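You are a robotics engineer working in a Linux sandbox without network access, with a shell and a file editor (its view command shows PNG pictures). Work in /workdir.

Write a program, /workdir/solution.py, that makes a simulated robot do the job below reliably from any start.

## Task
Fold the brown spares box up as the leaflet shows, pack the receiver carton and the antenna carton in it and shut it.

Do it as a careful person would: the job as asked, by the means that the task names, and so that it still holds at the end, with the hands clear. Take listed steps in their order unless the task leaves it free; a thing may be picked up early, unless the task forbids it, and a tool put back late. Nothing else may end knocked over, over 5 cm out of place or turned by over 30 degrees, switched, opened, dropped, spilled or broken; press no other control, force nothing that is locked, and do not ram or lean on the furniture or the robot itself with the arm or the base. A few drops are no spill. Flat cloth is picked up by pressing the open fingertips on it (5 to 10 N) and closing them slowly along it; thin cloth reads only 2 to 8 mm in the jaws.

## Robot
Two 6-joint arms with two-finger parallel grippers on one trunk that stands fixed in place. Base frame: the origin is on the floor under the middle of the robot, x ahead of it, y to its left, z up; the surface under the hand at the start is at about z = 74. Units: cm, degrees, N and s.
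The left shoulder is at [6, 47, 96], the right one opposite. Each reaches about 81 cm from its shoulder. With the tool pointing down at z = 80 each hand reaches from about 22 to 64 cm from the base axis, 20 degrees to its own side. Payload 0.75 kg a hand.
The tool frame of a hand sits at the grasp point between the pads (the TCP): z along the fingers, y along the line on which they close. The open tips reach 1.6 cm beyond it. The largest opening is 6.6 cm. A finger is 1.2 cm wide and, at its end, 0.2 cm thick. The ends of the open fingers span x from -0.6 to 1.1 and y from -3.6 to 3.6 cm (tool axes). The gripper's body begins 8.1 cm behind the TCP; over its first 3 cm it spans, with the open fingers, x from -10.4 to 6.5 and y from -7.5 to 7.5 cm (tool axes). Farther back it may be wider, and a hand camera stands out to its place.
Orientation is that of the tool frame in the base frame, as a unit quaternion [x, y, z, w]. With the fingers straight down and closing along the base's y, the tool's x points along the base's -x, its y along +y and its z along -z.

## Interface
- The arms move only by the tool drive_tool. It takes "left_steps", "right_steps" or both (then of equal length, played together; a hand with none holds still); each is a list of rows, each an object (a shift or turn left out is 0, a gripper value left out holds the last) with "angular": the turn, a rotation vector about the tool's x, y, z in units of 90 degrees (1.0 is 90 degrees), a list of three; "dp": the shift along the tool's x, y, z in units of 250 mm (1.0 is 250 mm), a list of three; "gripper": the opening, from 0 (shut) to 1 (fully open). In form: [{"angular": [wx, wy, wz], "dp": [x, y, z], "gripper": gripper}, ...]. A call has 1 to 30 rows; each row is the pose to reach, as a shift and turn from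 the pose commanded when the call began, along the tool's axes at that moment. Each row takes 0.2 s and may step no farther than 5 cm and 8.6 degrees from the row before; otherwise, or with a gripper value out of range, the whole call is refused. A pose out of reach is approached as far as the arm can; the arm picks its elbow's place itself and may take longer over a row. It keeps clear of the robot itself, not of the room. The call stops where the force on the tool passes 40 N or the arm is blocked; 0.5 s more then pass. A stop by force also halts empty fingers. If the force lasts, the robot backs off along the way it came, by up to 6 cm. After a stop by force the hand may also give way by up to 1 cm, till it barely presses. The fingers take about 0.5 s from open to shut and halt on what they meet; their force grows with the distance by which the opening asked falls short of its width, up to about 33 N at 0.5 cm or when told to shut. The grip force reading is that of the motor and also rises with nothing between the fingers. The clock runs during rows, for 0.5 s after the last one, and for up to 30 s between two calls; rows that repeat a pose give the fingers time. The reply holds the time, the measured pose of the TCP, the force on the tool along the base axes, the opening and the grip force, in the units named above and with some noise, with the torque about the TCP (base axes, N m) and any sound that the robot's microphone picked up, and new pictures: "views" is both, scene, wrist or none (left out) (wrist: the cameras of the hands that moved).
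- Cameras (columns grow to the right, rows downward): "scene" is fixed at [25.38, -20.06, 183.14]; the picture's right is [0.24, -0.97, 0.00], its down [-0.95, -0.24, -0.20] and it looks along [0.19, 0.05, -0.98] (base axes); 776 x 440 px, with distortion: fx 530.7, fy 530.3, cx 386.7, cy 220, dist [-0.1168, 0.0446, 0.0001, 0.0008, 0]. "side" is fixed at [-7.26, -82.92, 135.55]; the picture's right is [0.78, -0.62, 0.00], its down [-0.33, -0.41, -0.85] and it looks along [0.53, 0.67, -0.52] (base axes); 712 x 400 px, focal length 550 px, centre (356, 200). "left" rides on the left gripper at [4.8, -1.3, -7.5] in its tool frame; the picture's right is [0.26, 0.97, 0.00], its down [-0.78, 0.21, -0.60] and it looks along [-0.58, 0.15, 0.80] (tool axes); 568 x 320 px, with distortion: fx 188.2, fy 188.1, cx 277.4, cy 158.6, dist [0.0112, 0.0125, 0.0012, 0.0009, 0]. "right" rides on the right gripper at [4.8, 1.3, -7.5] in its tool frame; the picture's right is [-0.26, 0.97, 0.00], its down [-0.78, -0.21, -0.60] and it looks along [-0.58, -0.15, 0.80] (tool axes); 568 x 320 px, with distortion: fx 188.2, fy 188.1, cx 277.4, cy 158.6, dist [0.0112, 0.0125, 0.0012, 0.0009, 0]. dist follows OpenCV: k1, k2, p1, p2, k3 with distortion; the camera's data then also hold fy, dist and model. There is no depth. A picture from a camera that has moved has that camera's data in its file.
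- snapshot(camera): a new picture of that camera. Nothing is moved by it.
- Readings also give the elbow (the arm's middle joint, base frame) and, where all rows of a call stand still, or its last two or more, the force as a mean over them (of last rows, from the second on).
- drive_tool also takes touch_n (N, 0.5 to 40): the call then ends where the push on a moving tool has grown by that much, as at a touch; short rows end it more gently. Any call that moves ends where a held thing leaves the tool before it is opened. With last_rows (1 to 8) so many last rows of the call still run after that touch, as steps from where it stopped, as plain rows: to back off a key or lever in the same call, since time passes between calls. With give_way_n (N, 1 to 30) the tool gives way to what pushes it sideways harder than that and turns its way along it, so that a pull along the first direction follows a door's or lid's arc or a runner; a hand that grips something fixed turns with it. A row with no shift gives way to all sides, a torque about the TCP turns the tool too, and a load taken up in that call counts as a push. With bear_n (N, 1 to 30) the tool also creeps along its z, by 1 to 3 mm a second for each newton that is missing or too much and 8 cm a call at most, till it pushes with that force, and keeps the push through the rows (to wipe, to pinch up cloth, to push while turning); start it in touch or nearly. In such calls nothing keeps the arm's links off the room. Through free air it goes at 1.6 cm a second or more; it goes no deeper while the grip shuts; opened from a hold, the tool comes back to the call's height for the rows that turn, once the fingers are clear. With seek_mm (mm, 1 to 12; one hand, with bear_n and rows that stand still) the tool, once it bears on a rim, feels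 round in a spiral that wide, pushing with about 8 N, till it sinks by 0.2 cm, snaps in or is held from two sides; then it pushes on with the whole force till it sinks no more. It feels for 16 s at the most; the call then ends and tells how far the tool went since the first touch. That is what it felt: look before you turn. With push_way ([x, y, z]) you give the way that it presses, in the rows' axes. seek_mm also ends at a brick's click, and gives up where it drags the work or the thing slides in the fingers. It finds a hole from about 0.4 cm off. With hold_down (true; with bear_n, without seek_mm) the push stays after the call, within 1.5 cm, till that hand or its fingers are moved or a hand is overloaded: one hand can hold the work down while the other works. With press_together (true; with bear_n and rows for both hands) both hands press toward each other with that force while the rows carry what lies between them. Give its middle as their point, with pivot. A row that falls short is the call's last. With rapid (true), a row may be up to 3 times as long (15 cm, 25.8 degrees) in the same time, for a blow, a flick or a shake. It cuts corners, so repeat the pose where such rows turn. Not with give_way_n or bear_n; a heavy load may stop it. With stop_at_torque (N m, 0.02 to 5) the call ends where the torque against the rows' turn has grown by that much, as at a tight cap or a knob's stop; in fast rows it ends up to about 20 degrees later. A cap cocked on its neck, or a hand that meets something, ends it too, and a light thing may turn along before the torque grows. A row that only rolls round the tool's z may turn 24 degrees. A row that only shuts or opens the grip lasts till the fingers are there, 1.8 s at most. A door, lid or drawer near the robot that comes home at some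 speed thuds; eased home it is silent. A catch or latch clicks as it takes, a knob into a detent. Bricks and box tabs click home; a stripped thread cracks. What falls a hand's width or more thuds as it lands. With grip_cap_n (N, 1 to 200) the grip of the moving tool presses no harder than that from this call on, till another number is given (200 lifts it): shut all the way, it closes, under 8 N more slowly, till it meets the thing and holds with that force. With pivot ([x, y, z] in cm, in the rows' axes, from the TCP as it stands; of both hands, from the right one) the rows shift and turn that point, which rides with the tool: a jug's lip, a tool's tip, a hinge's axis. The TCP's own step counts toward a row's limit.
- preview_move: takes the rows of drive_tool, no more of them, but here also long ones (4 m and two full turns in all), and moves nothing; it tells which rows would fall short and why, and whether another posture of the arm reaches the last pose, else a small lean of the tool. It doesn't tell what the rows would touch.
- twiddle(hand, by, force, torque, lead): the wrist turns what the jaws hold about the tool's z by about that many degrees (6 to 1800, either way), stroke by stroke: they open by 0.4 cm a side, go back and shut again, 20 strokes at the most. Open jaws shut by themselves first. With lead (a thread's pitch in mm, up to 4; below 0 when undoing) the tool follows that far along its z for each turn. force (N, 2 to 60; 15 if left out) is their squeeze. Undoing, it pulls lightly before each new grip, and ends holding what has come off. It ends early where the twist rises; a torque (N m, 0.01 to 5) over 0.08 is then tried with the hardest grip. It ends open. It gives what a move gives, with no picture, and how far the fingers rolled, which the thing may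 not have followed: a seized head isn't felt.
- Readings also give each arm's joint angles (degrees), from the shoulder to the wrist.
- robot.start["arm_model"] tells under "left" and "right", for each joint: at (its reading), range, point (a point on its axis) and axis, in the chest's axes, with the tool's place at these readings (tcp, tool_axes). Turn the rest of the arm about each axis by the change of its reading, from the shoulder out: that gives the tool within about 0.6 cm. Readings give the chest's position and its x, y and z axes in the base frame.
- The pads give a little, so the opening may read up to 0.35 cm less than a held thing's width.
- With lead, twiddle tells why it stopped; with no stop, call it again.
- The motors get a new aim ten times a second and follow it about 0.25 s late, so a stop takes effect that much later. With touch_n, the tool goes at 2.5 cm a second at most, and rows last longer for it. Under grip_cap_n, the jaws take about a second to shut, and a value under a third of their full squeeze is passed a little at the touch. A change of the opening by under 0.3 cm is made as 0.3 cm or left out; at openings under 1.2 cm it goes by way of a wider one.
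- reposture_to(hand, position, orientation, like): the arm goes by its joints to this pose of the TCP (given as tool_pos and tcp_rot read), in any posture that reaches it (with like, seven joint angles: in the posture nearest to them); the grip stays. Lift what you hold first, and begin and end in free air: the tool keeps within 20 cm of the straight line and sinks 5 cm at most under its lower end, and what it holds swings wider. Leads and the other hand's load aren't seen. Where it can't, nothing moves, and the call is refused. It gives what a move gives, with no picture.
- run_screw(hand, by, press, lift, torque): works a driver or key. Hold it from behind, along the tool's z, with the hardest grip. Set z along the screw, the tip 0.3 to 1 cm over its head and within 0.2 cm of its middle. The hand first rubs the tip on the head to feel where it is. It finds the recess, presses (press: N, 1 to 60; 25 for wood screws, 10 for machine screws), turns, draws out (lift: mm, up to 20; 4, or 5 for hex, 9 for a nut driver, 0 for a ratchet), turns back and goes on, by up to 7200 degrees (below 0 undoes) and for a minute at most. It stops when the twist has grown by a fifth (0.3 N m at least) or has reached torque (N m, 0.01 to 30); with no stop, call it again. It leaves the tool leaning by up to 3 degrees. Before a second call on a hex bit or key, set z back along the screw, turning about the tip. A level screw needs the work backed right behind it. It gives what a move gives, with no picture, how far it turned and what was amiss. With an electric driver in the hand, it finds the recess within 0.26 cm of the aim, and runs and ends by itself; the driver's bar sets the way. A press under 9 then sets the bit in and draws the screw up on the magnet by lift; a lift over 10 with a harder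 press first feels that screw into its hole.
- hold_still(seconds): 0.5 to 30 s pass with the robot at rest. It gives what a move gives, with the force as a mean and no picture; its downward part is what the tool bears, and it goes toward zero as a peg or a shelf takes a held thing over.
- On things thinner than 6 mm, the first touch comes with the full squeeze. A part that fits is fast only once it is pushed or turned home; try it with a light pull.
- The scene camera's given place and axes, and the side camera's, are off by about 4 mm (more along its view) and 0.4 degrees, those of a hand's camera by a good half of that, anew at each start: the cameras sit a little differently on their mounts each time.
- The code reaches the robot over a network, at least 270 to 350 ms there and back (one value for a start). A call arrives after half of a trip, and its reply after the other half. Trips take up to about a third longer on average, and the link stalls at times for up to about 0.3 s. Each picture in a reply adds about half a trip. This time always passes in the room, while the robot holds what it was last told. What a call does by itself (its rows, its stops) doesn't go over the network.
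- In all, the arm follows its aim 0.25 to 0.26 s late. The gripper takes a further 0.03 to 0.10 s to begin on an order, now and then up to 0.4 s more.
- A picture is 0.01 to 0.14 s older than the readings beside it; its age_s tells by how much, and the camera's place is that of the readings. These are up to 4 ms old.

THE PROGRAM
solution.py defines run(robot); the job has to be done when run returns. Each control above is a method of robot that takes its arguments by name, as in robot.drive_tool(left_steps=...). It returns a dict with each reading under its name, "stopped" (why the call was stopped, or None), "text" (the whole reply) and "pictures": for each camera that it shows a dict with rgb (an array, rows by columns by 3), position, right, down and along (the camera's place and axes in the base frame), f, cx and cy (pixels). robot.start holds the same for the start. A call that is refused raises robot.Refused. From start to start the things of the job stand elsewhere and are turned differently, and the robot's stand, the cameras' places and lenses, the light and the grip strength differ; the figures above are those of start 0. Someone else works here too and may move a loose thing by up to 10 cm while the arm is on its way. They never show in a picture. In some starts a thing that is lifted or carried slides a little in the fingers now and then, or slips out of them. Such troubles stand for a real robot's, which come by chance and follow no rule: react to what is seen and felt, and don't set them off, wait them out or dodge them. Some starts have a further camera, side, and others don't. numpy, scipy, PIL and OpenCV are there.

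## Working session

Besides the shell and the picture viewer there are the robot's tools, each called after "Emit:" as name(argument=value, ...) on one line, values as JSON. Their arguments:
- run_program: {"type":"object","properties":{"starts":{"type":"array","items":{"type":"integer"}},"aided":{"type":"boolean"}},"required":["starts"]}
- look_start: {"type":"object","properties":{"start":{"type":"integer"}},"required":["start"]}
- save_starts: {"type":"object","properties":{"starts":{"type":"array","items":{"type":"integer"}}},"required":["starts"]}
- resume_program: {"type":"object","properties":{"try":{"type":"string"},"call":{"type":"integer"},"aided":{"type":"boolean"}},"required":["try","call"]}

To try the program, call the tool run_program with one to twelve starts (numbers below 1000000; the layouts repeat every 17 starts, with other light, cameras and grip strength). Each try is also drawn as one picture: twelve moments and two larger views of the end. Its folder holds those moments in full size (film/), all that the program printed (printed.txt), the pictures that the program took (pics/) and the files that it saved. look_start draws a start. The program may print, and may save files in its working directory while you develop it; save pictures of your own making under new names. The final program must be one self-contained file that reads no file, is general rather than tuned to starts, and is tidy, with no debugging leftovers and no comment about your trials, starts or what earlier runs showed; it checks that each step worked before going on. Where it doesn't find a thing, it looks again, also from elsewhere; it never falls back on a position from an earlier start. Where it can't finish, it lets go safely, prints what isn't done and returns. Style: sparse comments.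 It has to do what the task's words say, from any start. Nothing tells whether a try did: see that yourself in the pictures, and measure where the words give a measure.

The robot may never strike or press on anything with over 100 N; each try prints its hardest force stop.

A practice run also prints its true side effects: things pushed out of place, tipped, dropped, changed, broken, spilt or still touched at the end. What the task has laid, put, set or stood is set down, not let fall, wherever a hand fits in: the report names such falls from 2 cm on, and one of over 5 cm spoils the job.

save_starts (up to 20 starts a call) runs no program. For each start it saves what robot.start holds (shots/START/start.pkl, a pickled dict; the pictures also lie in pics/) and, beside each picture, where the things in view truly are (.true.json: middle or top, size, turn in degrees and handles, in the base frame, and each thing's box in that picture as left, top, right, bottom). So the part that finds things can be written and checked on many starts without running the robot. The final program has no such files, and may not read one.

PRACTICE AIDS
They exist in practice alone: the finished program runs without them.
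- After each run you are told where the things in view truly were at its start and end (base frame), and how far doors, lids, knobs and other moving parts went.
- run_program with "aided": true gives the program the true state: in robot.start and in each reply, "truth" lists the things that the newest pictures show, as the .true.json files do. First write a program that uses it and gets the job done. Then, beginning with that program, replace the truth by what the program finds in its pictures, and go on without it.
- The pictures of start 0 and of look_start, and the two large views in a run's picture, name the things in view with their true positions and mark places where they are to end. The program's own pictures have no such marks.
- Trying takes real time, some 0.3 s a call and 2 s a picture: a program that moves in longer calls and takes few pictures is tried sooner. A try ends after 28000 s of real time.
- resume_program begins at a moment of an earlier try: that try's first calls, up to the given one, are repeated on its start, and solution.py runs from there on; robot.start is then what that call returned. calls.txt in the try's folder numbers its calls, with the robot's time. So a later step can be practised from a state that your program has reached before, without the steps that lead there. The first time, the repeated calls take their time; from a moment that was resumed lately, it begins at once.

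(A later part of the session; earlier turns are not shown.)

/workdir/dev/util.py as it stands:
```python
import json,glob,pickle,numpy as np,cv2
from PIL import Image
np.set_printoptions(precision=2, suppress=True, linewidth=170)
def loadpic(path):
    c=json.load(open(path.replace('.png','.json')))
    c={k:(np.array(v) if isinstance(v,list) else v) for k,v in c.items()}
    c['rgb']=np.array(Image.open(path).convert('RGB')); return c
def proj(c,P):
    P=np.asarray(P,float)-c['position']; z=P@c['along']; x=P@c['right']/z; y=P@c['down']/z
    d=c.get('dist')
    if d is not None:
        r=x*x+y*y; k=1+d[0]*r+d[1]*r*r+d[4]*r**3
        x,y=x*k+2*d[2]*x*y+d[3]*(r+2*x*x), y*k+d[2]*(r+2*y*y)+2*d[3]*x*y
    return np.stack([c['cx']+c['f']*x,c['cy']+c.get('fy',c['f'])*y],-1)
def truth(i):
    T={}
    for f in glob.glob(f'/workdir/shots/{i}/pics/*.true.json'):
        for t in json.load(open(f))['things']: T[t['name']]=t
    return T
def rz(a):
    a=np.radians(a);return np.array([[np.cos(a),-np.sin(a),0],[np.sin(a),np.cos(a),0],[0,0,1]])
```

```bash
cd /workdir && cat dev/cart.py dev/shade.py dev/aid.py; python3 dev/brief.py 070_start25 'square the back' | cut -c1-330 | head -70
```

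```text
CARTONS = {'receiver': (9.2, 5.2), 'antenna': (12.0, 4.2)}
THICK = 1.6
IN_REACH = np.linalg.norm(GRID[..., :2] - SH['left'][:2], axis=-1) < 72
def tint_of(M, name):
    """How much each place of the map looks like this carton's top, glare included."""
    if name == 'antenna':
        glare = np.clip((-M.red - 0.02) / 0.04, 0, 0.8) * (M.lum > -0.15) * (M.yellow > -0.32)
        yellow = np.clip((M.yellow - M.red - 0.06) / 0.1, 0, 1) * (M.red < np.maximum(0.06, 0.2 * M.yellow))
        return np.maximum(glare, yellow * (M.lum + M.yellow > -1))
    blue = -M.yellow - M.red; black = (M.lum + blue < -0.4) & (blue < 0.8)
    return np.where(black, -1, np.clip((blue - 0.12) / 0.15, 0, 1))
def search_carton(view, name, near=None, reach=14):
    """The carton's place, found by its colour, size and stripe, and how well it matches (1 is perfect)."""
    M = Map(view, THICK / 2); tint = tint_of(M, name)
    tint, clutter = (cv2.GaussianBlur(np.float32(a), (0, 0), 1.2) for a in (tint * M.seen, np.maximum(tint, ~M.warm)))
    allowed = IN_REACH if near is None else np.linalg.norm(GRID - near.c, axis=-1) < reach
    Q = np.stack(np.mgrid[-34:35, -34:35, :1], -1)[:, :, 0] * STEP; found = []
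    mean = lambda image, patch: cv2.filter2D(image, -1, patch / patch.sum())
    for yaw in range(0, 180, 3):
        P = (Q @ rz(yaw))[..., :2]; out = np.max(abs(P) - np.divide(CARTONS[name], 2), -1)
        inside, ring = np.clip(0.5 - out / STEP, 0, 1), np.clip(0.5 - (abs(out - 0.8) - 0.6) / STEP, 0, 1)
        S = mean(tint, inside) - mean(clutter, ring)
        if name == 'antenna':
            bands = [[mean(M.lum, inside * (abs(end * P[..., 0] - x) < 0.45)) for x in (2.5, 3.85, 5.2)] for end in (1, -1)]
            S -= np.clip(0.2 - np.max([np.minimum(a, c) - b for a, b, c in bands], 0), 0, 0.2)
        i = np.unravel_index(np.argmax(S * allowed), S.shape); found.append((S[i], *GRID[i][:2], yaw))
    score, x, y, yaw = max(found)
    return Blank(x, y, yaw), score
def neighbour(view, name, carton):
    """The other carton, if it lies where a finger has to go down beside this one."""
    other_name, = CARTONS.keys() - {name}; other, score = search_carton(view, other_name, carton, 11)
    fingers = np.array([other.local(carton.W(0, u * (CARTONS[name][1] / 2 + 0.8), 0))[:2] for u in (1, -1)])
    if score > 0.4 and np.any(np.all(abs(fingers) < np.divide(CARTONS[other_name], 2) + 0.5, 1)): return other
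RAYS = GRID + np.random.default_rng(0).uniform(-0.5, 0.5, GRID.shape) * [STEP, STEP, 0]
CUT = {k: ~np.any([covers(j, (a + b) / 2 + 0.05 * n, 0.01) for j in PANELS], 0) for k, (a, b, n) in RIMS.items()}
SKY = np.mgrid[-2:3, -2:3].reshape(2, -1).T / 4
def shadow(outlines):
    """The dimming (log) of the table under the panels with these corners, which hide a part of the sky."""
    hidden = np.zeros(GRID.shape[:2], np.float32)
    for slant in SKY:
        mask = np.zeros(hidden.shape, np.uint8)
        for C in outlines: cv2.fillConvexPoly(mask, np.int32(16 * cell(C[:, :2] + slant * (C[:, 2:] - TABLE)))[:, ::-1], 1, shift=4)
        hidden += mask
    return cv2.GaussianBlur(np.log(1 - 0.6 * hidden / len(SKY)), (0, 0), 2)
def render(box, eye, ground):
    """Draws the box's brightness (log, relative to the table) over the ground, on the table's grid as seen from the eye."""
    frames = box.frames(); corners = {k: RIMS[k][0] @ R.T + t for k, (R, t) in frames.items()}
    raised = {k: C for k, C in corners.items() if C[:, 2].max() > TABLE + 0.8}
    dim = shadow(raised.values()); tone = ground + dim * (ground == 0); nearest = np.full(tone.shape, np.inf)
    for k, (R, t) in frames.items():
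        a, _, n = RIMS[k]; C = corners[k] - eye
        C = cell(eye + C * (TABLE - eye[2]) / np.minimum(C[:, 2:], -1)).astype(int)
        part = tuple(map(slice, np.maximum(C.min(0) - 3, 0), np.maximum(C.max(0) + 5, 0)))
        N = np.vstack([Z, -Z, n]) @ R.T; rate = (RAYS[part] - eye) @ N.T
        m = (np.r_[CARD / 2, CARD / 2, np.sum(a * n, 1)] + N @ (t - eye)) / rate
        enter = np.where(rate < 0, m, 0); depth = enter.max(-1)
        hit = (depth < np.where(rate > 0, m, np.inf).min(-1)) & (depth < nearest[part])
        shade = np.where(np.r_[0, 0, CUT[k]], -0.45, -0.2 - 0.65 * np.clip(1 - N[:, 2], 0, 1) ** 1.5)[enter.argmax(-1)]
        crease = np.any(((m - depth[..., None]) * rate < 0.3)[..., 2:] & ~CUT[k], -1)
        nearest[part][hit] = depth[hit]; tone[part][hit] = (shade - 0.08 * crease + dim[part] * (k not in raised))[hit]
    return tone
def slopes(tone, blur):
    tone = cv2.GaussianBlur(tone, (0, 0), blur); G = cv2.merge([cv2.Sobel(tone, -1, 1, 0), cv2.Sobel(tone, -1, 0, 1)]) / 8
    return G / (np.hypot(G[..., :1], G[..., 1:]) + 0.1)
def summit(a, b, c): return np.clip((a - c) / min(2 * (a - 2 * b + c), -1e-9), -1, 1)
def table_edge(view):
    M = Map(view); bare = np.mean(M.warm & (M.lum > -0.4), 1)[:140]
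    return GRID[np.argmax(bare[6:] - bare[:-6]) + 3, 0, 0]
class Sight:
    """A picture of the table, to be matched with drawings of the box."""
    def __init__(s, view, edge):
        M = Map(view); s.view = view; s.ground = np.float32(-1.2 * (GRID[..., 0] < edge))
        hand = cv2.dilate(np.uint8(~M.seen | ((M.red < -0.12) | (M.yellow < -0.2) | (M.lum < -1.8)) & (s.ground == 0)), np.ones((7, 7)))
        deck = view.p[0] + (DECK_X - view.p[0]) * (view.p[2] - TABLE) / (view.p[2] - DECK_Z)
        s.clear = np.float32(hand == 0)[..., None]; s.off_edge = np.float32((abs(GRID[..., :1] - edge) > 1.6) & (GRID[..., :1] > deck + 1))
        s.slopes = slopes(np.float32(M.lum), 0.5) * s.clear * s.off_edge
    def drawn(s, box): return slopes(render(box, s.view.p, s.ground), 0.95) * s.off_edge
    def shifted(s, box, reach):
        """The best match (1 is perfect) of the box within reach of its place, and that place."""
        G = s.drawn(box); x, y, w, h = cv2.boundingRect(np.uint8(G.any(-1))); r = int(reach / STEP)
        near = cv2.copyMakeBorder(s.slopes, r, r, r, r, cv2.BORDER_CONSTANT)[y:y + h + 2 * r, x:x + w + 2 * r]
        S = cv2.matchTemplate(near, G[y:y + h, x:x + w], cv2.TM_CCORR) / np.sum(G * G)
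        i, j = np.add(np.unravel_index(np.argmax(S[1:-1, 1:-1]), (2 * r - 1,) * 2), 1)
        return S[i, j], box.x + (i - r + summit(*S[i - 1:i + 2, j])) * STEP, box.y + (j - r + summit(*S[i, j - 1:j + 2])) * STEP, box.yaw
    def find(s, box, reach, turn):
        for reach, turn, step in (reach, turn, 2), (1.5, 2.4, 0.8), (0.8, 0.6, 0.2):
            score, *place = max(s.shifted(Blank(box.x, box.y, box.yaw + a, box.fold), reach) for a in np.arange(-turn, turn + 0.01, step))
            box = Blank(*place, box.fold)
        return box, score
    def misfit(s, box): return np.sum((s.drawn(box) * s.clear - s.slopes) ** 2)
def likeliest(sights, box, folds, inertia=0):
    """The box with the one of these folds that fits the pictures best; it stays as it is unless that fits better by inertia."""
    boxes = [box] + [box.folded(fold) for fold in folds]
    return boxes[np.argmin([sum(sight.misfit(b) for sight in sights) - inertia * (b is box) for b in boxes])]
SHORT = {'right side': ('side', 1), 'left side': ('side', -1), 'right front ear': ('ear', 1, -1), 'right back ear': ('ear', 1, 1), 'left front ear': ('ear', -1, -1), 'left back ear': ('ear', -1, 1),
         'front wall': 'front', 'wall top': 'top', 'inner wall': 'inner', 'back wall': 'back', 'lid': 'lid', 'right lid wing': ('wing', 1), 'left lid wing': ('wing', -1), 'lid flap': 'flap'}
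def nick(k): return k[:3] if isinstance(k, str) else k[0][0].upper() + 'NF'[k[1] < 0] + ('' if len(k) < 3 else 'bf'[k[2] < 0])
def true_state(r):
    T = {t['name']: t for t in r.get('truth', [])}
    return T.get('brown spares box'), {SHORT[n[17:]]: t['now'] for n, t in T.items() if 'now' in t and n[17:] in SHORT}, T
STATE = None; LAST = None; STEPMAP = {}
def dbg(*a):
    with open('dbg.txt', 'a') as f: print(*a, file=f)
def tell(J, tag=''):
    b, f, _ = true_state(J.B.last); e = ''
    if b:
        d = J.box.R.T @ (np.array(b['centre']) - J.box.c); e = f"({b['centre'][0]},{b['centre'][1]},{b['yaw'] % 360:.0f}) d({d[0]:.1f},{d[1]:.1f},{(b['yaw'] - J.box.yaw + 180) % 360 - 180:.0f})" + (f" t{b['tilt']}" if b['tilt'] else '')
    dbg(f'[{len(J.B.log)-1}]', tag, '|', e, ' '.join(f'{nick(k)}={f[k]:.0f}' for k in SHORT.values() if abs(f.get(k, 0)) > 1.5))
def peek(J, cam, tag=''):
    if not J.box or not J.B.last.get('truth'): return
    J.B.call('snapshot', camera=cam); J.B.log[-1][2]['box'] = vars(J.box.folded({})); tell(J, tag)
def stash(J, i):
    J.B.log[-1][2]['state'] = pickle.dumps((J.B.cmd, J.B.aim, J.B.dq, J.B.side, J.eyes.error, J.box and vars(J.box), J.edge, {k: vars(c) for k, c in J.cartons.items()}, i))
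def unstash(J):
    if not STATE: return 0
    i, state, last = STATE; J.B.log *= i + 1; J.B.last.update(last)
    J.B.cmd, J.B.aim, J.B.dq, J.B.side, J.eyes.error, b, J.edge, cs, i = pickle.loads(state); J.box = Blank(**b); J.cartons = {k: Blank(**c) for k, c in cs.items()}
    if len(J.B.dq['left']) == 6:
        for h in SH: J.B.dq[h] = np.append(J.B.dq[h], [0, 0, 0]); J.eyes.error[h] = np.append(J.eyes.error[h], [0, 0, 0])
    if J.box.fold.get('front', 0) > 45: J.B.sounds.append('click')
    return i if len(STEPMAP) == 0 else STEPMAP[i]
#### /workdir/runs/070_start25
== [395] square the back ears
[407] ear [-0.18 0.16 -0.03] ENb=161
[413] ear [-0.02 0.16 0.01] ENb=89 EFb=161
[419] look 0.97 ENb:89 EFb:89 (37.6,0.5,183) 
== [419] start the flap
[431] look 0.98 (34.5,7.7,184) 
[433] hover (0, -1) EFb=89
  torque [ 0.56  0.11 -0.74]
449 rolled 0.25 0.2 0.09 5.18 8.4 5.15 7.5, 5.11 6.9, 5.08 6.5, 5.04 5.7, 5.0 7.0, 4.97 7.4, 4.9 7.3 fla=45
[453] look 0.92 fla=18
== [453] fold the back wall up
[464] up None bac=4 lid=11
[476] look 0.87 fla=20
!! [476] the back wall did not rise
[477] 
[478] look 0.87 (34.6,8.2,184) 
  believed {'SF': 89, 'SN': 89, 'inn': 92, 'ENb': 89, 'EFb': 89, 'ENf': 90, 'EFf': 90, 'fro': 90, 'top': 88, 'fla': 21, 'lid': 10}
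[490] ear [-0.16 0.12 -0.19] ENb=162 lid=5
[496] ear [ 0.27 -0.14 -0.08] ENb=93 EFb=157
[502] look 0.89 ENb:89 EFb:89 (34.5,8.3,184) 
[513] up None EFb=91 bac=2 lid=9
[525] look 0.88 lid=5
!! [525] the back wall did not rise
[526] 
[527] look 0.88 (34.6,8.2,183) 
  believed {'SF': 89, 'SN': 89, 'inn': 92, 'ENb': 89, 'EFb': 89, 'ENf': 90, 'EFf': 90, 'fro': 90, 'top': 88, 'fla': 21, 'lid': 10}
[539] ear [ 0.06 0.08 -0.37] ENb=169
[545] ear [ 0.06 -0.04 -0.04] ENb=98 EFb=160
[551] look 0.87 ENb:89 EFb:89 (34.7,8.1,183) 
[553] hover (0, -1) EFb=93
  torque [ 0.55  0.38  0.39 -0.17 -0.72]
566 rolled 0.09 0.04 -0.01 4.86 3.1 4.82 1.5, 4.75 0.8 fla=34
!! [568] the card slipped out of the pinch
[569] lid=3 fla=20
[574] look 0.87 (34.7,8.5,183) 
  believed {'SF': 89, 'SN': 89, 'inn': 92, 'ENb': 89, 'EFb': 89, 'ENf': 90, 'EFf': 90, 'fro': 90, 'top': 88, 'fla': 21, 'lid': 10}
[586] ear [-0.13 0.17 -0.17] ENb=163
[592] ear [ 0.37 -0.11 -0.14] ENb=98 EFb=155
[598] look 0.86 ENb:89 EFb:89 (34.8,8.4,183) 
[600] hover (0, -1) EFb=93
  torque [ 0.51  0.42  0.37  0.4  -0.61]
612 rolled -0.11 0.06 -0.01 4.79 0.0 4.75 0.0 fla=27
!! [614] the card slipped out of the pinch
[615] fla=21
```

```bash
cd /workdir && cat dev/rep.py dev/fl.py; python3 dev/fl.py 070_start25 right 453 476; python3 dev/rep.py 070_start25 2 453 464 476 513
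```

```text
import sys,glob,os; sys.path.insert(0,'/workdir/dev')
from lib import *
import lib
from util import loadpic
lib.dbg=print
class Run:
    def __init__(s,name):
        s.dir=sorted(glob.glob(f'/workdir/runs/{name}*'))[0]; s.L=L=pickle.load(open(s.dir+'/log.pkl','rb'))
        files=[f for f in glob.glob(s.dir+'/pics/*.png') if not f.split('/')[-1].startswith('000')]
        files.sort(key=lambda f:int(f.split('/')[-1].split('_')[0]))
        idx=[(j,c) for j,e in enumerate(L) if e[0]!='start' for c in e[2]['cams']]
        s.pics=dict((j,(c,f)) for (j,c),f in zip(idx,files[len(files)-len(idx):])); s.last=[]; last={}
        for e in L: last={**last,**e[2]}; s.last.append(last)
        s.states={j:pickle.loads(e[2]['state']) for j,e in enumerate(L) if 'state' in e[2]}
    def error(s,j): return {c:np.append(e,[0,0,0])[:len(SPREAD[c])] for c,e in s.states[max([k for k in s.states if k<=j] or [min(s.states)])][4].items()}
    def view(s,j,error=None):
        c,f=s.pics[j]; assert c in f; last=s.last[j]
        class B:
            def call(s,*a,**k): return {'pictures':{c:loadpic(f)}}
            def read(s,h): return np.array(last[h+'_tool_pos']),Rot.from_quat(last[h+'_tcp_rot']).as_matrix()
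        E=Eyes(B()); E.error=error or s.error(j); return E.take(c)
    def truth(s,j):
        b,f,_=true_state(s.L[j][2]); return b and Blank(*b['centre'][:2],b['yaw']%360,f)
    def box(s,j):
        k=max(i for i in range(j+1) if 'box' in s.L[i][2]); return Blank(**s.L[k][2]['box'])
def tile(ims,cols,out='/workdir/a.png'):
    h=max(i.shape[0] for i in ims); w=max(i.shape[1] for i in ims); M=np.zeros((h*((len(ims)+cols-1)//cols),w*cols,3),np.uint8)
    for j,im in enumerate(ims): M[j//cols*h:j//cols*h+im.shape[0],j%cols*w:j%cols*w+im.shape[1]]=im
    cv2.imwrite(out,M[...,::-1])
def wire(v,box,s=1.4,tag=''):
    im=cv2.resize(v.rgb.astype(np.uint8),None,fx=s,fy=s,interpolation=cv2.INTER_CUBIC)
    if box:
        F=box.frames()
        for k,(R,t) in F.items():
            P=BORDERS[k][:,0]@R.T+t; ok=box.depth(v.p,P,F,k)>0.99
            for q in v.project(P[ok]): cv2.circle(im,tuple(np.int32((q+.5)*s-.5)),1,(255,0,255),-1)
    cv2.putText(im,tag,(5,18),0,.6,(255,0,255),2); return im
def crop(v,box,s=2.4,tag='',draw=False,c=(0,8,0),hw=(85,130)):
    im=wire(v,box if draw else None,s); c=np.int32(v.project(box.W(*c))*s); h,w=int(hw[0]*s),int(hw[1]*s)
    im=im[max(c[1]-h,0):c[1]+h,max(c[0]-w,0):c[0]+w].copy(); cv2.putText(im,tag,(5,18),0,.6,(255,0,255),2); return im
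if __name__=='__main__':
    # rep.py RUN cols [w]call...   (w: draw believed box with true folds)
    r=Run(sys.argv[1]); ims=[]
    for a in sys.argv[3:]:
        j=int(a.strip('w')); v=r.view(j); b=r.box(j); t=r.truth(j)
        if t: b.fold={**b.fold,**t.fold}
        ims.append(crop(v,b,2.2,str(j),'w' in a) if v.cam=='scene' else wire(v,b if 'w' in a else None,1.0+0.4*('w' in a),str(j)))
    tile(ims,int(sys.argv[2]))
import sys,glob; sys.path.insert(0,'/workdir/dev')
from lib import *
L=pickle.load(open(sorted(glob.glob('/workdir/runs/%s*/log.pkl'%sys.argv[1]))[0],'rb'))
h=sys.argv[2]; a,b=int(sys.argv[3]),int(sys.argv[4])
for i,(n,ar,r,cmd,aim,dq) in enumerate(L):
    if not a<=i<=b or h+'_tool_pos' not in r or n=='snapshot': continue
    q=ik(h,np.array(r[h+'_tool_pos']),Rot.from_quat(r[h+'_tcp_rot']).as_matrix()); p,R=true_pose(h,q,np.append(dq[h],[0,0,0])[:9]); w=r[h+'_grip_width']
    t=[p+R@[.4,k*w/2,1.6]-[0,0,74] for k in (-1,1)]
    print(i,'tips',*t,'err',p-aim[h][0],np.round(rvec(R@aim[h][1].T),1),'F',np.round(r.get(h+'_mean force',r[h+'_wrist_force'])),'ask',np.round(aim[h][2]),'w',w,r[h+'_grasp_force'],(r['stopped'] or '')[:200])
454 tips [ 27.56 -49.49  26.25] [ 27.62 -42.9   26.33] err [-0.03 -0.22 -0.11] [ 0.7 -0.5 -0.5] F [4. 1. 1.] ask [0. 0. 0.] w 6.59 0.2 
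456 tips [ 27.52 -49.51  26.23] [ 27.58 -42.92  26.31] err [-0.07 -0.24 -0.13] [ 0.7 -0.5 -0.5] F [3. 1. 1.] ask [0. 0. 0.] w 6.59 0.1 
457 tips [ 27.51 -49.53  26.22] [ 27.56 -42.94  26.3 ] err [-0.08 -0.25 -0.14] [ 0.7 -0.4 -0.4] F [3. 1. 0.] ask [0. 0. 0.] w 6.59 0.1 
458 tips [ 27.5  -49.5   26.21] [ 27.55 -42.92  26.29] err [-0.09 -0.23 -0.15] [ 0.7 -0.4 -0.4] F [3. 1. 0.] ask [0. 0. 0.] w 6.59 0.0 
459 tips [ 27.49 -49.51  26.21] [ 27.55 -42.92  26.29] err [-0.1  -0.24 -0.15] [ 0.7 -0.4 -0.5] F [3. 0. 1.] ask [0. 0. 0.] w 6.59 0.0 
460 tips [ 37.94 -28.74   7.08] [ 37.94 -28.74   7.08] err [ 0.   -0.2   0.07] [ 0.1  0.6 -0.3] F [ 2. -1.  2.] ask [0. 0. 0.] w 0.0 15.7 
461 tips [ 38.21 -28.49   0.61] [ 38.21 -28.49   0.61] err [ 0.26  0.05 -0.08] [-0.2 -0.2 -0. ] F [-4. -1.  4.] ask [0. 0. 0.] w 0.0 15.7 
462 tips [ 37.28 -20.53  14.66] [ 37.28 -20.53  14.66] err [ 0.1  -0.32 -0.32] [-0.2  0.2  0. ] F [ 1. -2. -4.] ask [0. 0. 0.] w 0.0 16.5 
463 tips [34.67  4.43 24.02] [34.67  4.43 24.02] err [-0.29  0.2  -0.58] [-0.8 -0.3  0.4] F [-5. -7. -2.] ask [0. 0. 0.] w 0.0 15.7 
465 tips [ 37.2  -21.98  12.25] [ 37.2  -21.98  12.25] err [-0.15  0.08  0.18] [ 0.6  0.3 -0.3] F [0. 1. 2.] ask [0. 0. 0.] w 0.0 15.4 
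466 tips [ 37.58 -26.9   24.23] [ 37.58 -26.9   24.23] err [-0.08  0.06 -0.02] [ 0.1 -0.2 -0.1] F [-1. -0. -3.] ask [0. 0. 0.] w 0.0 15.3 
467 tips [ 36.62 -13.99   1.82] [ 36.62 -13.99   1.82] err [-0.01 -0.08  0.09] [-0.4 -0.6  0.1] F [-0.  1.  3.] ask [0. 0. 0.] w 0.0 15.8 
468 tips [ 36.44 -14.18   1.19] [ 36.44 -14.18   1.19] err [-0.17 -0.2  -0.11] [-0.7  0.2  0.2] F [-2. -2.  3.] ask [0. 0. 0.] w 0.0 16.1 
469 tips [ 36.49 -14.05   0.81] [ 36.49 -14.05   0.81] err [-0.13 -0.08 -0.1 ] [-0.2  0.2  0.3] F [-3. -3.  2.] ask [0. 0. 0.] w 0.0 16.1 
470 tips [ 36.57 -14.05   0.29] [ 36.57 -14.05   0.29] err [-0.04 -0.09  0.29] [ 0.1  0.3 -0. ] F [-5. -5. 10.] ask [0. 0. 0.] w 0.0 16.5 
471 tips [ 36.58 -14.06   0.3 ] [ 36.58 -14.06   0.3 ] err [ 0.01 -0.01  0.01] [-0.   0.2 -0.2] F [-2. -2. 12.] ask [ 0.  0. -6.] w 0.0 15.5 
472 tips [ 36.81 -14.    12.02] [ 36.81 -14.    12.02] err [ 0.24  0.05 -0.28] [ 0.4  0.3 -0.4] F [-1. -0. -3.] ask [0. 0. 0.] w 0.0 16.2 
473 tips [ 36.85 -14.    12.09] [ 36.85 -14.    12.09] err [ 0.27  0.05 -0.2 ] [ 0.4  0.1 -0.4] F [ 1.  2. -3.] ask [0. 0. 0.] w 0.0 15.7 
474 tips [ 36.94 -13.94  12.26] [ 36.94 -13.94  12.26] err [ 0.36  0.1  -0.04] [ 0.5  0.  -0.4] F [ 1.  1. -3.] ask [0. 0. 0.] w 0.0 15.6 
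475 tips [ 27.64 -46.09  25.98] [ 27.64 -46.09  25.98] err [ 0.03 -0.13 -0.42] [ 1.3 -0.3 -0.3] F [4. 1. 2.] ask [0. 0. 0.] w 0.0 15.6 
```

View /workdir/a.png

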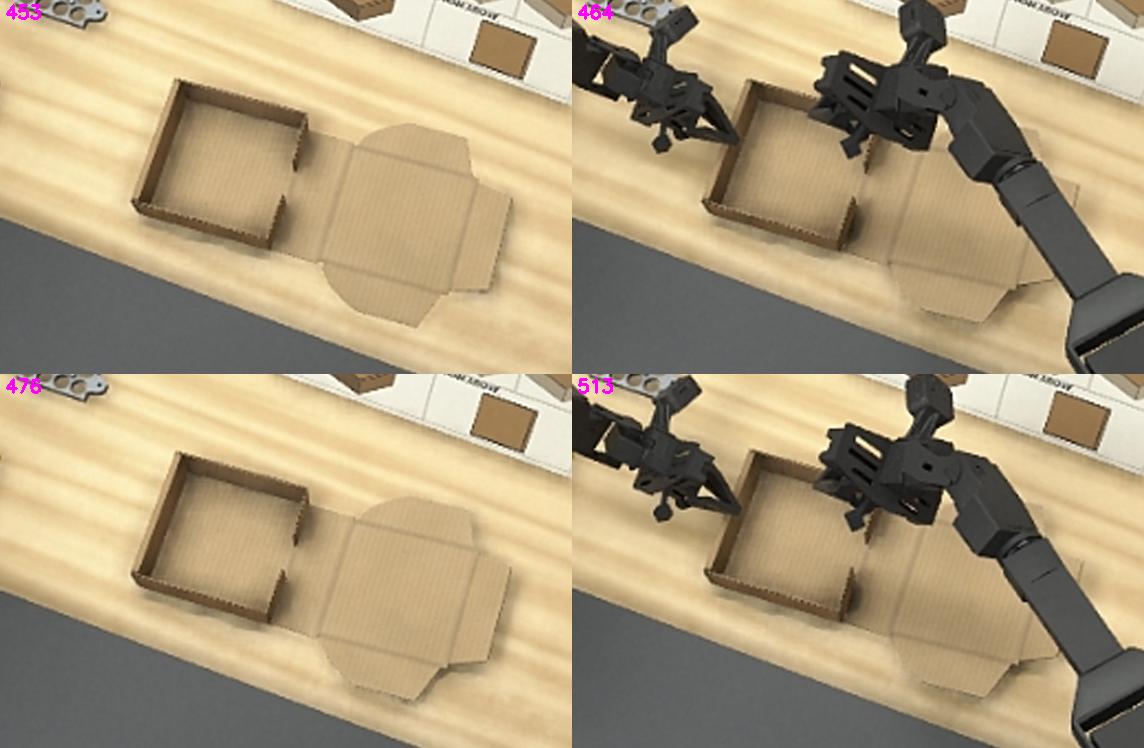

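```bash
cd /workdir && for d in runs/06[1-6]* runs/070*; do [ -f $d/dbg.txt ] && echo "$d: $(grep -A2 'fold the back wall up' $d/dbg.txt | grep ' up ' | cut -c1-200)"; done; grep -h -B1 -A3 'fold the back wall up' runs/070_start25/dbg.txt | cut -c1-200; for d in runs/06[1-6]* runs/070*; do [ -f $d/dbg.txt ] && echo "$d: $(grep -B1 'fold the back wall up' $d/dbg.txt | head -1 | cut -c1-200)"; done
```

```text
runs/061_start46: 
runs/062_start18: 
runs/062_start23: 
runs/063_start26: [498] up 88 | (35.0,8.2,181) d(-0.2,-0.1,-1) SN=89 SF=89 ENf=90 EFf=90 fro=90 top=90 inn=89 bac=89 lid=11 fla=26
runs/064_start22: [435] up 88 | (39.6,8.5,183) d(-0.5,-0.0,-0) SN=89 SF=89 ENf=91 EFf=91 fro=90 top=89 inn=90 bac=88 lid=12 fla=27
runs/064_start27: [498] up 88 | (34.6,8.1,182) d(0.2,-0.5,-1) SN=89 SF=89 ENf=90 EFf=90 fro=90 top=87 inn=93 bac=87 lid=13 fla=26
runs/064_start38: [478] up 88 | (33.1,23.6,185) d(-0.1,-15.3,-0) t18 SN=89 SF=89 ENb=90 EFb=87 fro=90 top=86 inn=93 bac=31 lid=15 fla=22
runs/065_start27: 
runs/066_start19: [472] up 88 | (35.1,8.1,183) d(-0.5,-0.3,-0) SN=89 SF=89 ENf=90 EFf=90 fro=90 top=90 inn=90 bac=86 lid=14 fla=25
runs/066_start20: [466] up 88 | (35.7,8.6,177) d(-1.0,-0.2,0) SN=89 SF=89 ENf=90 EFf=90 fro=90 top=89 inn=90 bac=89 lid=11 fla=26
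runs/066_start24: [472] up 88 | (34.9,8.0,182) d(-0.2,0.0,-0) SN=90 SF=89 ENf=90 EFf=90 fro=90 top=86 inn=93 bac=87 lid=14 fla=25
runs/066_start38: [527] up 88 | (34.7,8.4,183) d(-0.2,-0.2,0) SN=90 SF=90 ENf=90 EFf=90 fro=90 top=92 inn=87 bac=89 lid=12 fla=27
runs/070_start25: [464] up None | (34.5,8.2,184) d(0.1,0.1,-1) SN=89 SF=89 ENf=90 ENb=88 EFf=90 EFb=89 fro=90 top=88 inn=92 bac=4 lid=11
runs/070_start28: [499] up 88 | (35.0,8.4,182) d(0.0,0.1,-1) SN=89 SF=89 ENf=90 EFf=90 EFb=90 fro=90 top=89 inn=90 bac=89 lid=11 fla=26
runs/070_start30: [497] up 88 | (40.3,8.1,178) d(-0.2,0.1,-1) SN=89 SF=89 ENf=90 EFf=90 fro=90 top=90 inn=89 bac=90 lid=11 fla=25
runs/070_start31: [487] up 88 | (34.2,8.7,182) d(0.1,-0.2,0) SN=89 SF=89 ENf=90 EFf=90 fro=90 top=84 inn=95 bac=89 lid=11 fla=26
[453] look 0.92  | (34.7,8.1,185) d(-0.1,0.2,-0) ENf=90 EFf=90 fro=90 top=88 inn=92 fla=18
== [453] fold the back wall up
  [455] confirm 0.91 0.91
[464] up None | (34.5,8.2,184) d(0.1,0.1,-1) SN=89 SF=89 ENf=90 ENb=88 EFf=90 EFb=89 fro=90 top=88 inn=92 bac=4 lid=11
[476] look 0.87  | (34.6,8.2,184) d(-0.1,0.2,-1) ENf=90 EFf=90 fro=90 top=88 inn=92 fla=20
runs/061_start46: [496] look 0.81 fro:90 | (39.2,0.7,175) d(0.2,-0.3,-0) ENf=90 top=91
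runs/062_start18: [424] look 0.81 fro:90 | (38.8,0.2,178) d(0.0,0.1,-1) ENf=90 top=89
runs/062_start23: [525] look 0.76 fro:90 | (38.9,0.5,179) d(0.2,0.2,0) ENf=90 fro=90 top=90 inn=90
runs/063_start26: [487] look 0.89  | (35.1,8.1,182) d(-0.3,0.0,0) ENf=90 EFf=90 fro=90 top=90 inn=89 fla=21
runs/064_start22: [424] look 0.92  | (39.7,8.5,183) d(-0.6,-0.0,-0) SN=89 ENf=90 EFf=90 fro=90 top=89 inn=90 fla=20
runs/064_start27: [487] look 0.93  | (34.6,8.0,182) d(0.2,-0.4,-1) SN=89 ENf=90 EFf=90 fro=90 top=86 inn=93 fla=20
runs/064_start38: [467] look 0.91  | (34.5,8.4,185) d(-0.1,-0.1,-0) SN=89 ENf=90 EFf=90 fro=90 top=87 inn=93 fla=20
runs/065_start27: 
runs/066_start19: [461] look 0.96  | (35.1,8.0,183) d(-0.5,-0.2,-0) SN=89 ENf=90 EFf=90 fro=90 top=89 inn=90 fla=20
runs/066_start20: [455] look 0.93  | (35.7,8.6,177) d(-1.0,-0.2,0) SN=89 ENf=90 EFf=90 fro=90 top=89 inn=90 fla=21
runs/066_start24: [461] look 0.94  | (35.0,8.0,182) d(-0.3,0.0,-0) SN=90 ENf=90 EFf=90 fro=90 top=86 inn=94 fla=20
runs/066_start38: [516] look 0.90  | (34.7,8.3,183) d(-0.2,-0.1,0) SN=90 ENf=90 EFf=90 fro=90 top=92 inn=87 fla=21
runs/070_start25: [453] look 0.92  | (34.7,8.1,185) d(-0.1,0.2,-0) ENf=90 EFf=90 fro=90 top=88 inn=92 fla=18
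runs/070_start28: [488] look 0.90  | (35.0,8.3,183) d(0.0,0.2,-0) SN=89 ENf=90 EFf=90 fro=90 top=88 inn=91 fla=20
runs/070_start30: [486] look 0.88  | (40.2,8.1,178) d(-0.1,0.1,-1) SN=89 ENf=90 EFf=90 fro=90 top=85 inn=95 fla=20
runs/070_start31: [476] look 0.76  | (34.2,8.8,182) d(0.1,-0.3,0) SN=89 ENf=90 EFf=90 fro=90 top=83 inn=96 fla=21
```

```bash
cd /workdir && for r in 070_start28 070_start31 066_start19 066_start20 066_start24 062_start23; do n=$(grep 'fold the back wall up' runs/$r/dbg.txt | head -1 | sed 's/.*\[\([0-9]*\)\].*/\1/'); echo $r; python3 dev/fl.py $r right $((n+7)) $((n+10)) | cut -c1-170; done; python3 dev/fl.py 070_start25 left 454 465 | cut -c1-170
```

```text
070_start28
495 tips [ 37.23 -28.55   6.78] [ 37.23 -28.55   6.78] err [ 0.26 -0.13 -0.22] [-0.1  0.5 -0.5] F [ 2. -1.  3.] ask [0. 0. 0.] w 0.0 23.7 
496 tips [ 37.21 -28.28   0.78] [ 37.21 -28.28   0.78] err [0.24 0.15 0.08] [ 0.1 -0.   0.2] F [-3. -1.  4.] ask [0. 0. 0.] w 0.0 23.6 
497 tips [ 36.43 -20.52  14.8 ] [ 36.43 -20.52  14.8 ] err [-0.11 -0.44 -0.18] [-0.3 -0.3 -0.1] F [ 0. -1. -5.] ask [0. 0. 0.] w 0.0 23.2 
498 tips [35.09  4.24 24.13] [35.09  4.24 24.13] err [-0.16 -0.19 -0.48] [-0.5 -0.1  0.1] F [-5. -6.  0.] ask [0. 0. 0.] w 0.0 23.7 
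070_start31
483 tips [ 35.59 -28.33   7.05] [ 35.59 -28.33   7.05] err [0.1  0.12 0.05] [ 0.1  0.3 -0.3] F [ 1. -1.  3.] ask [0. 0. 0.] w 0.0 22.9 
484 tips [ 35.86 -28.29   0.79] [ 35.86 -28.29   0.79] err [0.38 0.16 0.09] [ 0.1 -0.1  0.1] F [-3. -1.  3.] ask [0. 0. 0.] w 0.0 22.9 
485 tips [ 35.14 -20.54  14.68] [ 35.14 -20.54  14.68] err [-0.08 -0.43 -0.28] [-0.7 -0.3  0. ] F [-1. -1. -5.] ask [0. 0. 0.] w 0.0 23.2 
486 tips [34.42  4.33 24.36] [34.42  4.33 24.36] err [-0.03 -0.11 -0.25] [-0.5 -0.3  0.2] F [-6. -8. -1.] ask [0. 0. 0.] w 0.0 23.1 
066_start19
468 tips [ 36.77 -29.19   6.99] [ 36.77 -29.19   6.99] err [ 0.06 -0.07 -0.02] [0.1 0.5 0. ] F [2. 0. 2.] ask [0. 0. 0.] w 0.0 24.2 
469 tips [ 37.02 -29.22   0.66] [ 37.02 -29.22   0.66] err [ 0.28 -0.1  -0.04] [ 0.   0.  -0.4] F [-4. -1.  4.] ask [0. 0. 0.] w 0.0 23.4 
470 tips [ 36.02 -20.99  14.66] [ 36.02 -20.99  14.66] err [-0.24 -0.21 -0.31] [-0.7 -0.  -0.2] F [-0. -3. -5.] ask [0. 0. 0.] w 0.0 23.7 
471 tips [34.76  3.71 24.39] [34.76  3.71 24.39] err [-0.1  -0.01 -0.21] [-0.9 -0.1  0.2] F [-5. -7. -0.] ask [0. 0. 0.] w 0.0 23.9 
066_start20
462 tips [ 32.59 -28.42   7.1 ] [ 32.59 -28.42   7.1 ] err [0.07 0.08 0.09] [0.2 0.3 0.2] F [ 2. -0.  3.] ask [0. 0. 0.] w 0.0 23.6 
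463 tips [ 32.77 -28.55   0.64] [ 32.77 -28.55   0.64] err [ 0.24 -0.05 -0.06] [-0.3 -0.1 -0.3] F [-4. -1.  4.] ask [0. 0. 0.] w 0.0 23.6 
464 tips [ 32.83 -20.58  14.7 ] [ 32.83 -20.58  14.7 ] err [-0.17 -0.42 -0.27] [-0.4  0.1  0.1] F [ 0. -1. -5.] ask [0. 0. 0.] w 0.0 23.8 
465 tips [34.33  4.28 24.21] [34.33  4.28 24.21] err [-0.09 -0.07 -0.39] [-0.7 -0.2  0.1] F [-5. -9. -1.] ask [0. 0. 0.] w 0.0 24.1 
066_start24
468 tips [ 36.16 -28.83   7.11] [ 36.16 -28.83   7.11] err [0.08 0.15 0.11] [-0.   0.6 -0.2] F [ 0. -0.  2.] ask [0. 0. 0.] w 0.0 25.9 
469 tips [ 36.48 -28.75   0.79] [ 36.48 -28.75   0.79] err [0.39 0.23 0.08] [ 0.2 -0.3  0. ] F [-4. -1.  4.] ask [0. 0. 0.] w 0.0 25.8 
470 tips [ 35.62 -21.    14.48] [ 35.62 -21.    14.48] err [-0.15 -0.36 -0.48] [-0.7  0.1 -0.1] F [ 0. -2. -6.] ask [0. 0. 0.] w 0.0 25.5 
471 tips [34.81  3.97 24.32] [34.81  3.97 24.32] err [-0.01  0.07 -0.28] [-0.9 -0.5  0.1] F [-5. -7. -1.] ask [0. 0. 0.] w 0.0 26.0 
062_start23
532 tips [ 33.71 -12.89   7.59] [ 33.71 -12.89   7.59] err [ 0.14 -0.36 -0.5 ] [-0.7  0.3 -0.5] F [2. 0. 3.] ask [0. 0. 0.] w 0.0 24.7 
533 tips [ 33.71 -12.91   7.54] [ 33.71 -12.91   7.54] err [ 0.14 -0.37 -0.56] [-0.7  0.2 -0.5] F [2. 0. 3.] ask [0. 0. 0.] w 0.0 24.4 
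534 tips [ 33.81 -12.47   1.25] [ 33.81 -12.47   1.25] err [0.25 0.05 0.15] [-0.   0.2 -0.1] F [-4. -3.  3.] ask [0. 0. 0.] w 0.0 24.1 
535 tips [34.12 -4.42  0.91] [34.12 -4.42  0.91] err [ 0.23 -0.38 -0.19] [-0.2 -0.1 -0.3] F [ 4. -0. -0.] ask [0. 0. 0.] w 0.0 24.4 
454 tips [33.93 15.73 13.8 ] [33.93 15.73 13.8 ] err [ 0.    0.15 -0.2 ] [-0.   0.4 -0.3] F [ 1. -0.  3.] ask [0. 0. 0.] w 0.0 11.7 
456 tips [33.83 15.68  6.65] [33.83 15.68  6.65] err [-0.11  0.1  -0.33] [0.6 0.6 0.4] F [-3.  3.  4.] ask [0. 0. 0.] w 0.0 11.8 
457 tips [33.83 15.49  6.68] [33.83 15.49  6.68] err [-0.1  -0.09  0.08] [-0.1 -0.2 -0.3] F [-3.  2.  3.] ask [0. 0. 0.] w 0.0 11.3 
458 tips [34.09 15.38  5.9 ] [34.09 15.38  5.9 ] err [ 0.15 -0.2   0.2 ] [-0.  -0.1 -0.1] F [-2.  3.  3.] ask [0. 0. 0.] w 0.0 11.7 
459 tips [34.16 15.4   5.76] [34.16 15.4   5.76] err [ 0.07  0.02 -0.13] [0.2 0.3 0.2] F [ 1. -0.  9.] ask [  0.   0. -12.] w 0.0 11.6 
460 tips [34.16 15.4   5.76] [34.16 15.4   5.76] err [ 0.07  0.02 -0.13] [0.2 0.2 0.1] F [ 1. -1. 10.] ask [  0.   0. -12.] w 0.0 11.9 
461 tips [34.14 15.4   5.76] [34.14 15.4   5.76] err [ 0.05  0.02 -0.14] [0.3 0.2 0. ] F [ 1. -1. 10.] ask [  0.   0. -12.] w 0.0 11.7 
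462 tips [34.12 15.42  5.74] [34.12 15.42  5.74] err [ 0.03  0.04 -0.16] [ 0.3  0.1 -0.1] F [ 0. -0. 10.] ask [  0.   0. -12.] w 0.0 11.1 
463 tips [34.11 15.43  5.74] [34.11 15.43  5.74] err [ 0.02  0.04 -0.15] [ 0.5  0.2 -0.1] F [-0. -1. 12.] ask [  0.   0. -12.] w 0.0 11.6 
465 tips [34.11 15.43  5.74] [34.11 15.43  5.74] err [ 0.02  0.04 -0.15] [ 0.5  0.2 -0.1] F [ 1. -1. 11.] ask [  0.   0. -12.] w 0.0 12.0 
```

```bash
cd /workdir && python3 dev/brief.py 070_start30 'pack the receiver' | cut -c1-260; python3 dev/rep.py 070_start30 2 673 682 717 && cat dev/eyes.py && sed -n 1,136p dev/vis.py | grep -n -A22 'class Map'
```

```text
#### /workdir/runs/070_start30
== [633] pack the receiver carton
[635] hover receiver 37.2 53.2 0 0.84 ([36.9, 52.9, 74.8], 0.0)
[653] look 0.88 (39.2,9.2,178) 
  carton [0.45 2.72 0.  ] 177 0.72566724 (([0.33, 3.31, 1.1 ]), (-0.9179232579446364), 0)
== [653] pack the antenna carton
[655] hover antenna 37.8 43.2 0 0.72 ([37.3, 43.1, 74.8], 179.0)
[673] look 0.87 (39.2,9.2,178) 
  carton [ 3.43 -3.43  0.  ] 6 0.11382739 (([ 0.35, -2.59,  1.1 ]), (0.08207674205536364), 0)
!! [673] the antenna carton is not in its place
[674] 
[675] look 0.87 (39.2,9.2,178) 
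  believed {'SF': 89, 'SN': 90, 'inn': 92, 'ENb': 89, 'EFb': 89, 'ENf': 90, 'EFf': 90, 'fro': 90, 'top': 88, 'fla': 55, 'WF': 91, 'WN': 91}
[676] scene antenna 35.8 12.8 6 0.11
[679] left antenna 72.5 45.8 15 0.08
[682] right antenna 39.2 12.8 0 0.35
!! [682] the antenna carton is not in sight
[683] 
[684] look 0.88 (39.2,9.2,178) 
  believed {'SF': 89, 'SN': 90, 'inn': 92, 'ENb': 89, 'EFb': 89, 'ENf': 90, 'EFf': 90, 'fro': 90, 'top': 88, 'fla': 55, 'WF': 91, 'WN': 91}
[685] scene antenna 35.8 12.8 6 0.11
[688] left antenna 60.0 26.5 87 0.01
[691] right antenna 39.5 12.8 177 0.34
!! [691] the antenna carton is not in sight
[692] 
[693] look 0.88 (39.2,9.2,178) 
  believed {'SF': 89, 'SN': 90, 'inn': 92, 'ENb': 89, 'EFb': 89, 'ENf': 90, 'EFf': 90, 'fro': 90, 'top': 88, 'fla': 55, 'WF': 91, 'WN': 91}
[694] scene antenna 35.8 12.8 6 0.12
[697] left antenna 35.8 12.2 0 0.03
[700] right antenna 39.2 12.8 177 0.36
[702] hover antenna 39.5 12.2 177 0.30 ([38.8, 11.8, 75.1], 178.0)
[717] look 0.88 (39.2,9.2,178) 
  carton [ 3.45 -3.36  0.  ] 6 0.12292743 (([ 0.66, -2.42,  1.1 ]), (1.2820767420553523), 0)
!! [717] the antenna carton is not in its place
[718] Traceback (most recent call last):
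  File "/workdir/dev/rep.py", line 45, in <module>
    j=int(a.strip('w')); v=r.view(j); b=r.box(j); t=r.truth(j)
                           ~~~~~~^^^
  File "/workdir/dev/rep.py", line 17, in view
    c,f=s.pics[j]; assert c in f; last=s.last[j]
        ~~~~~~^^^
KeyError: 682
```

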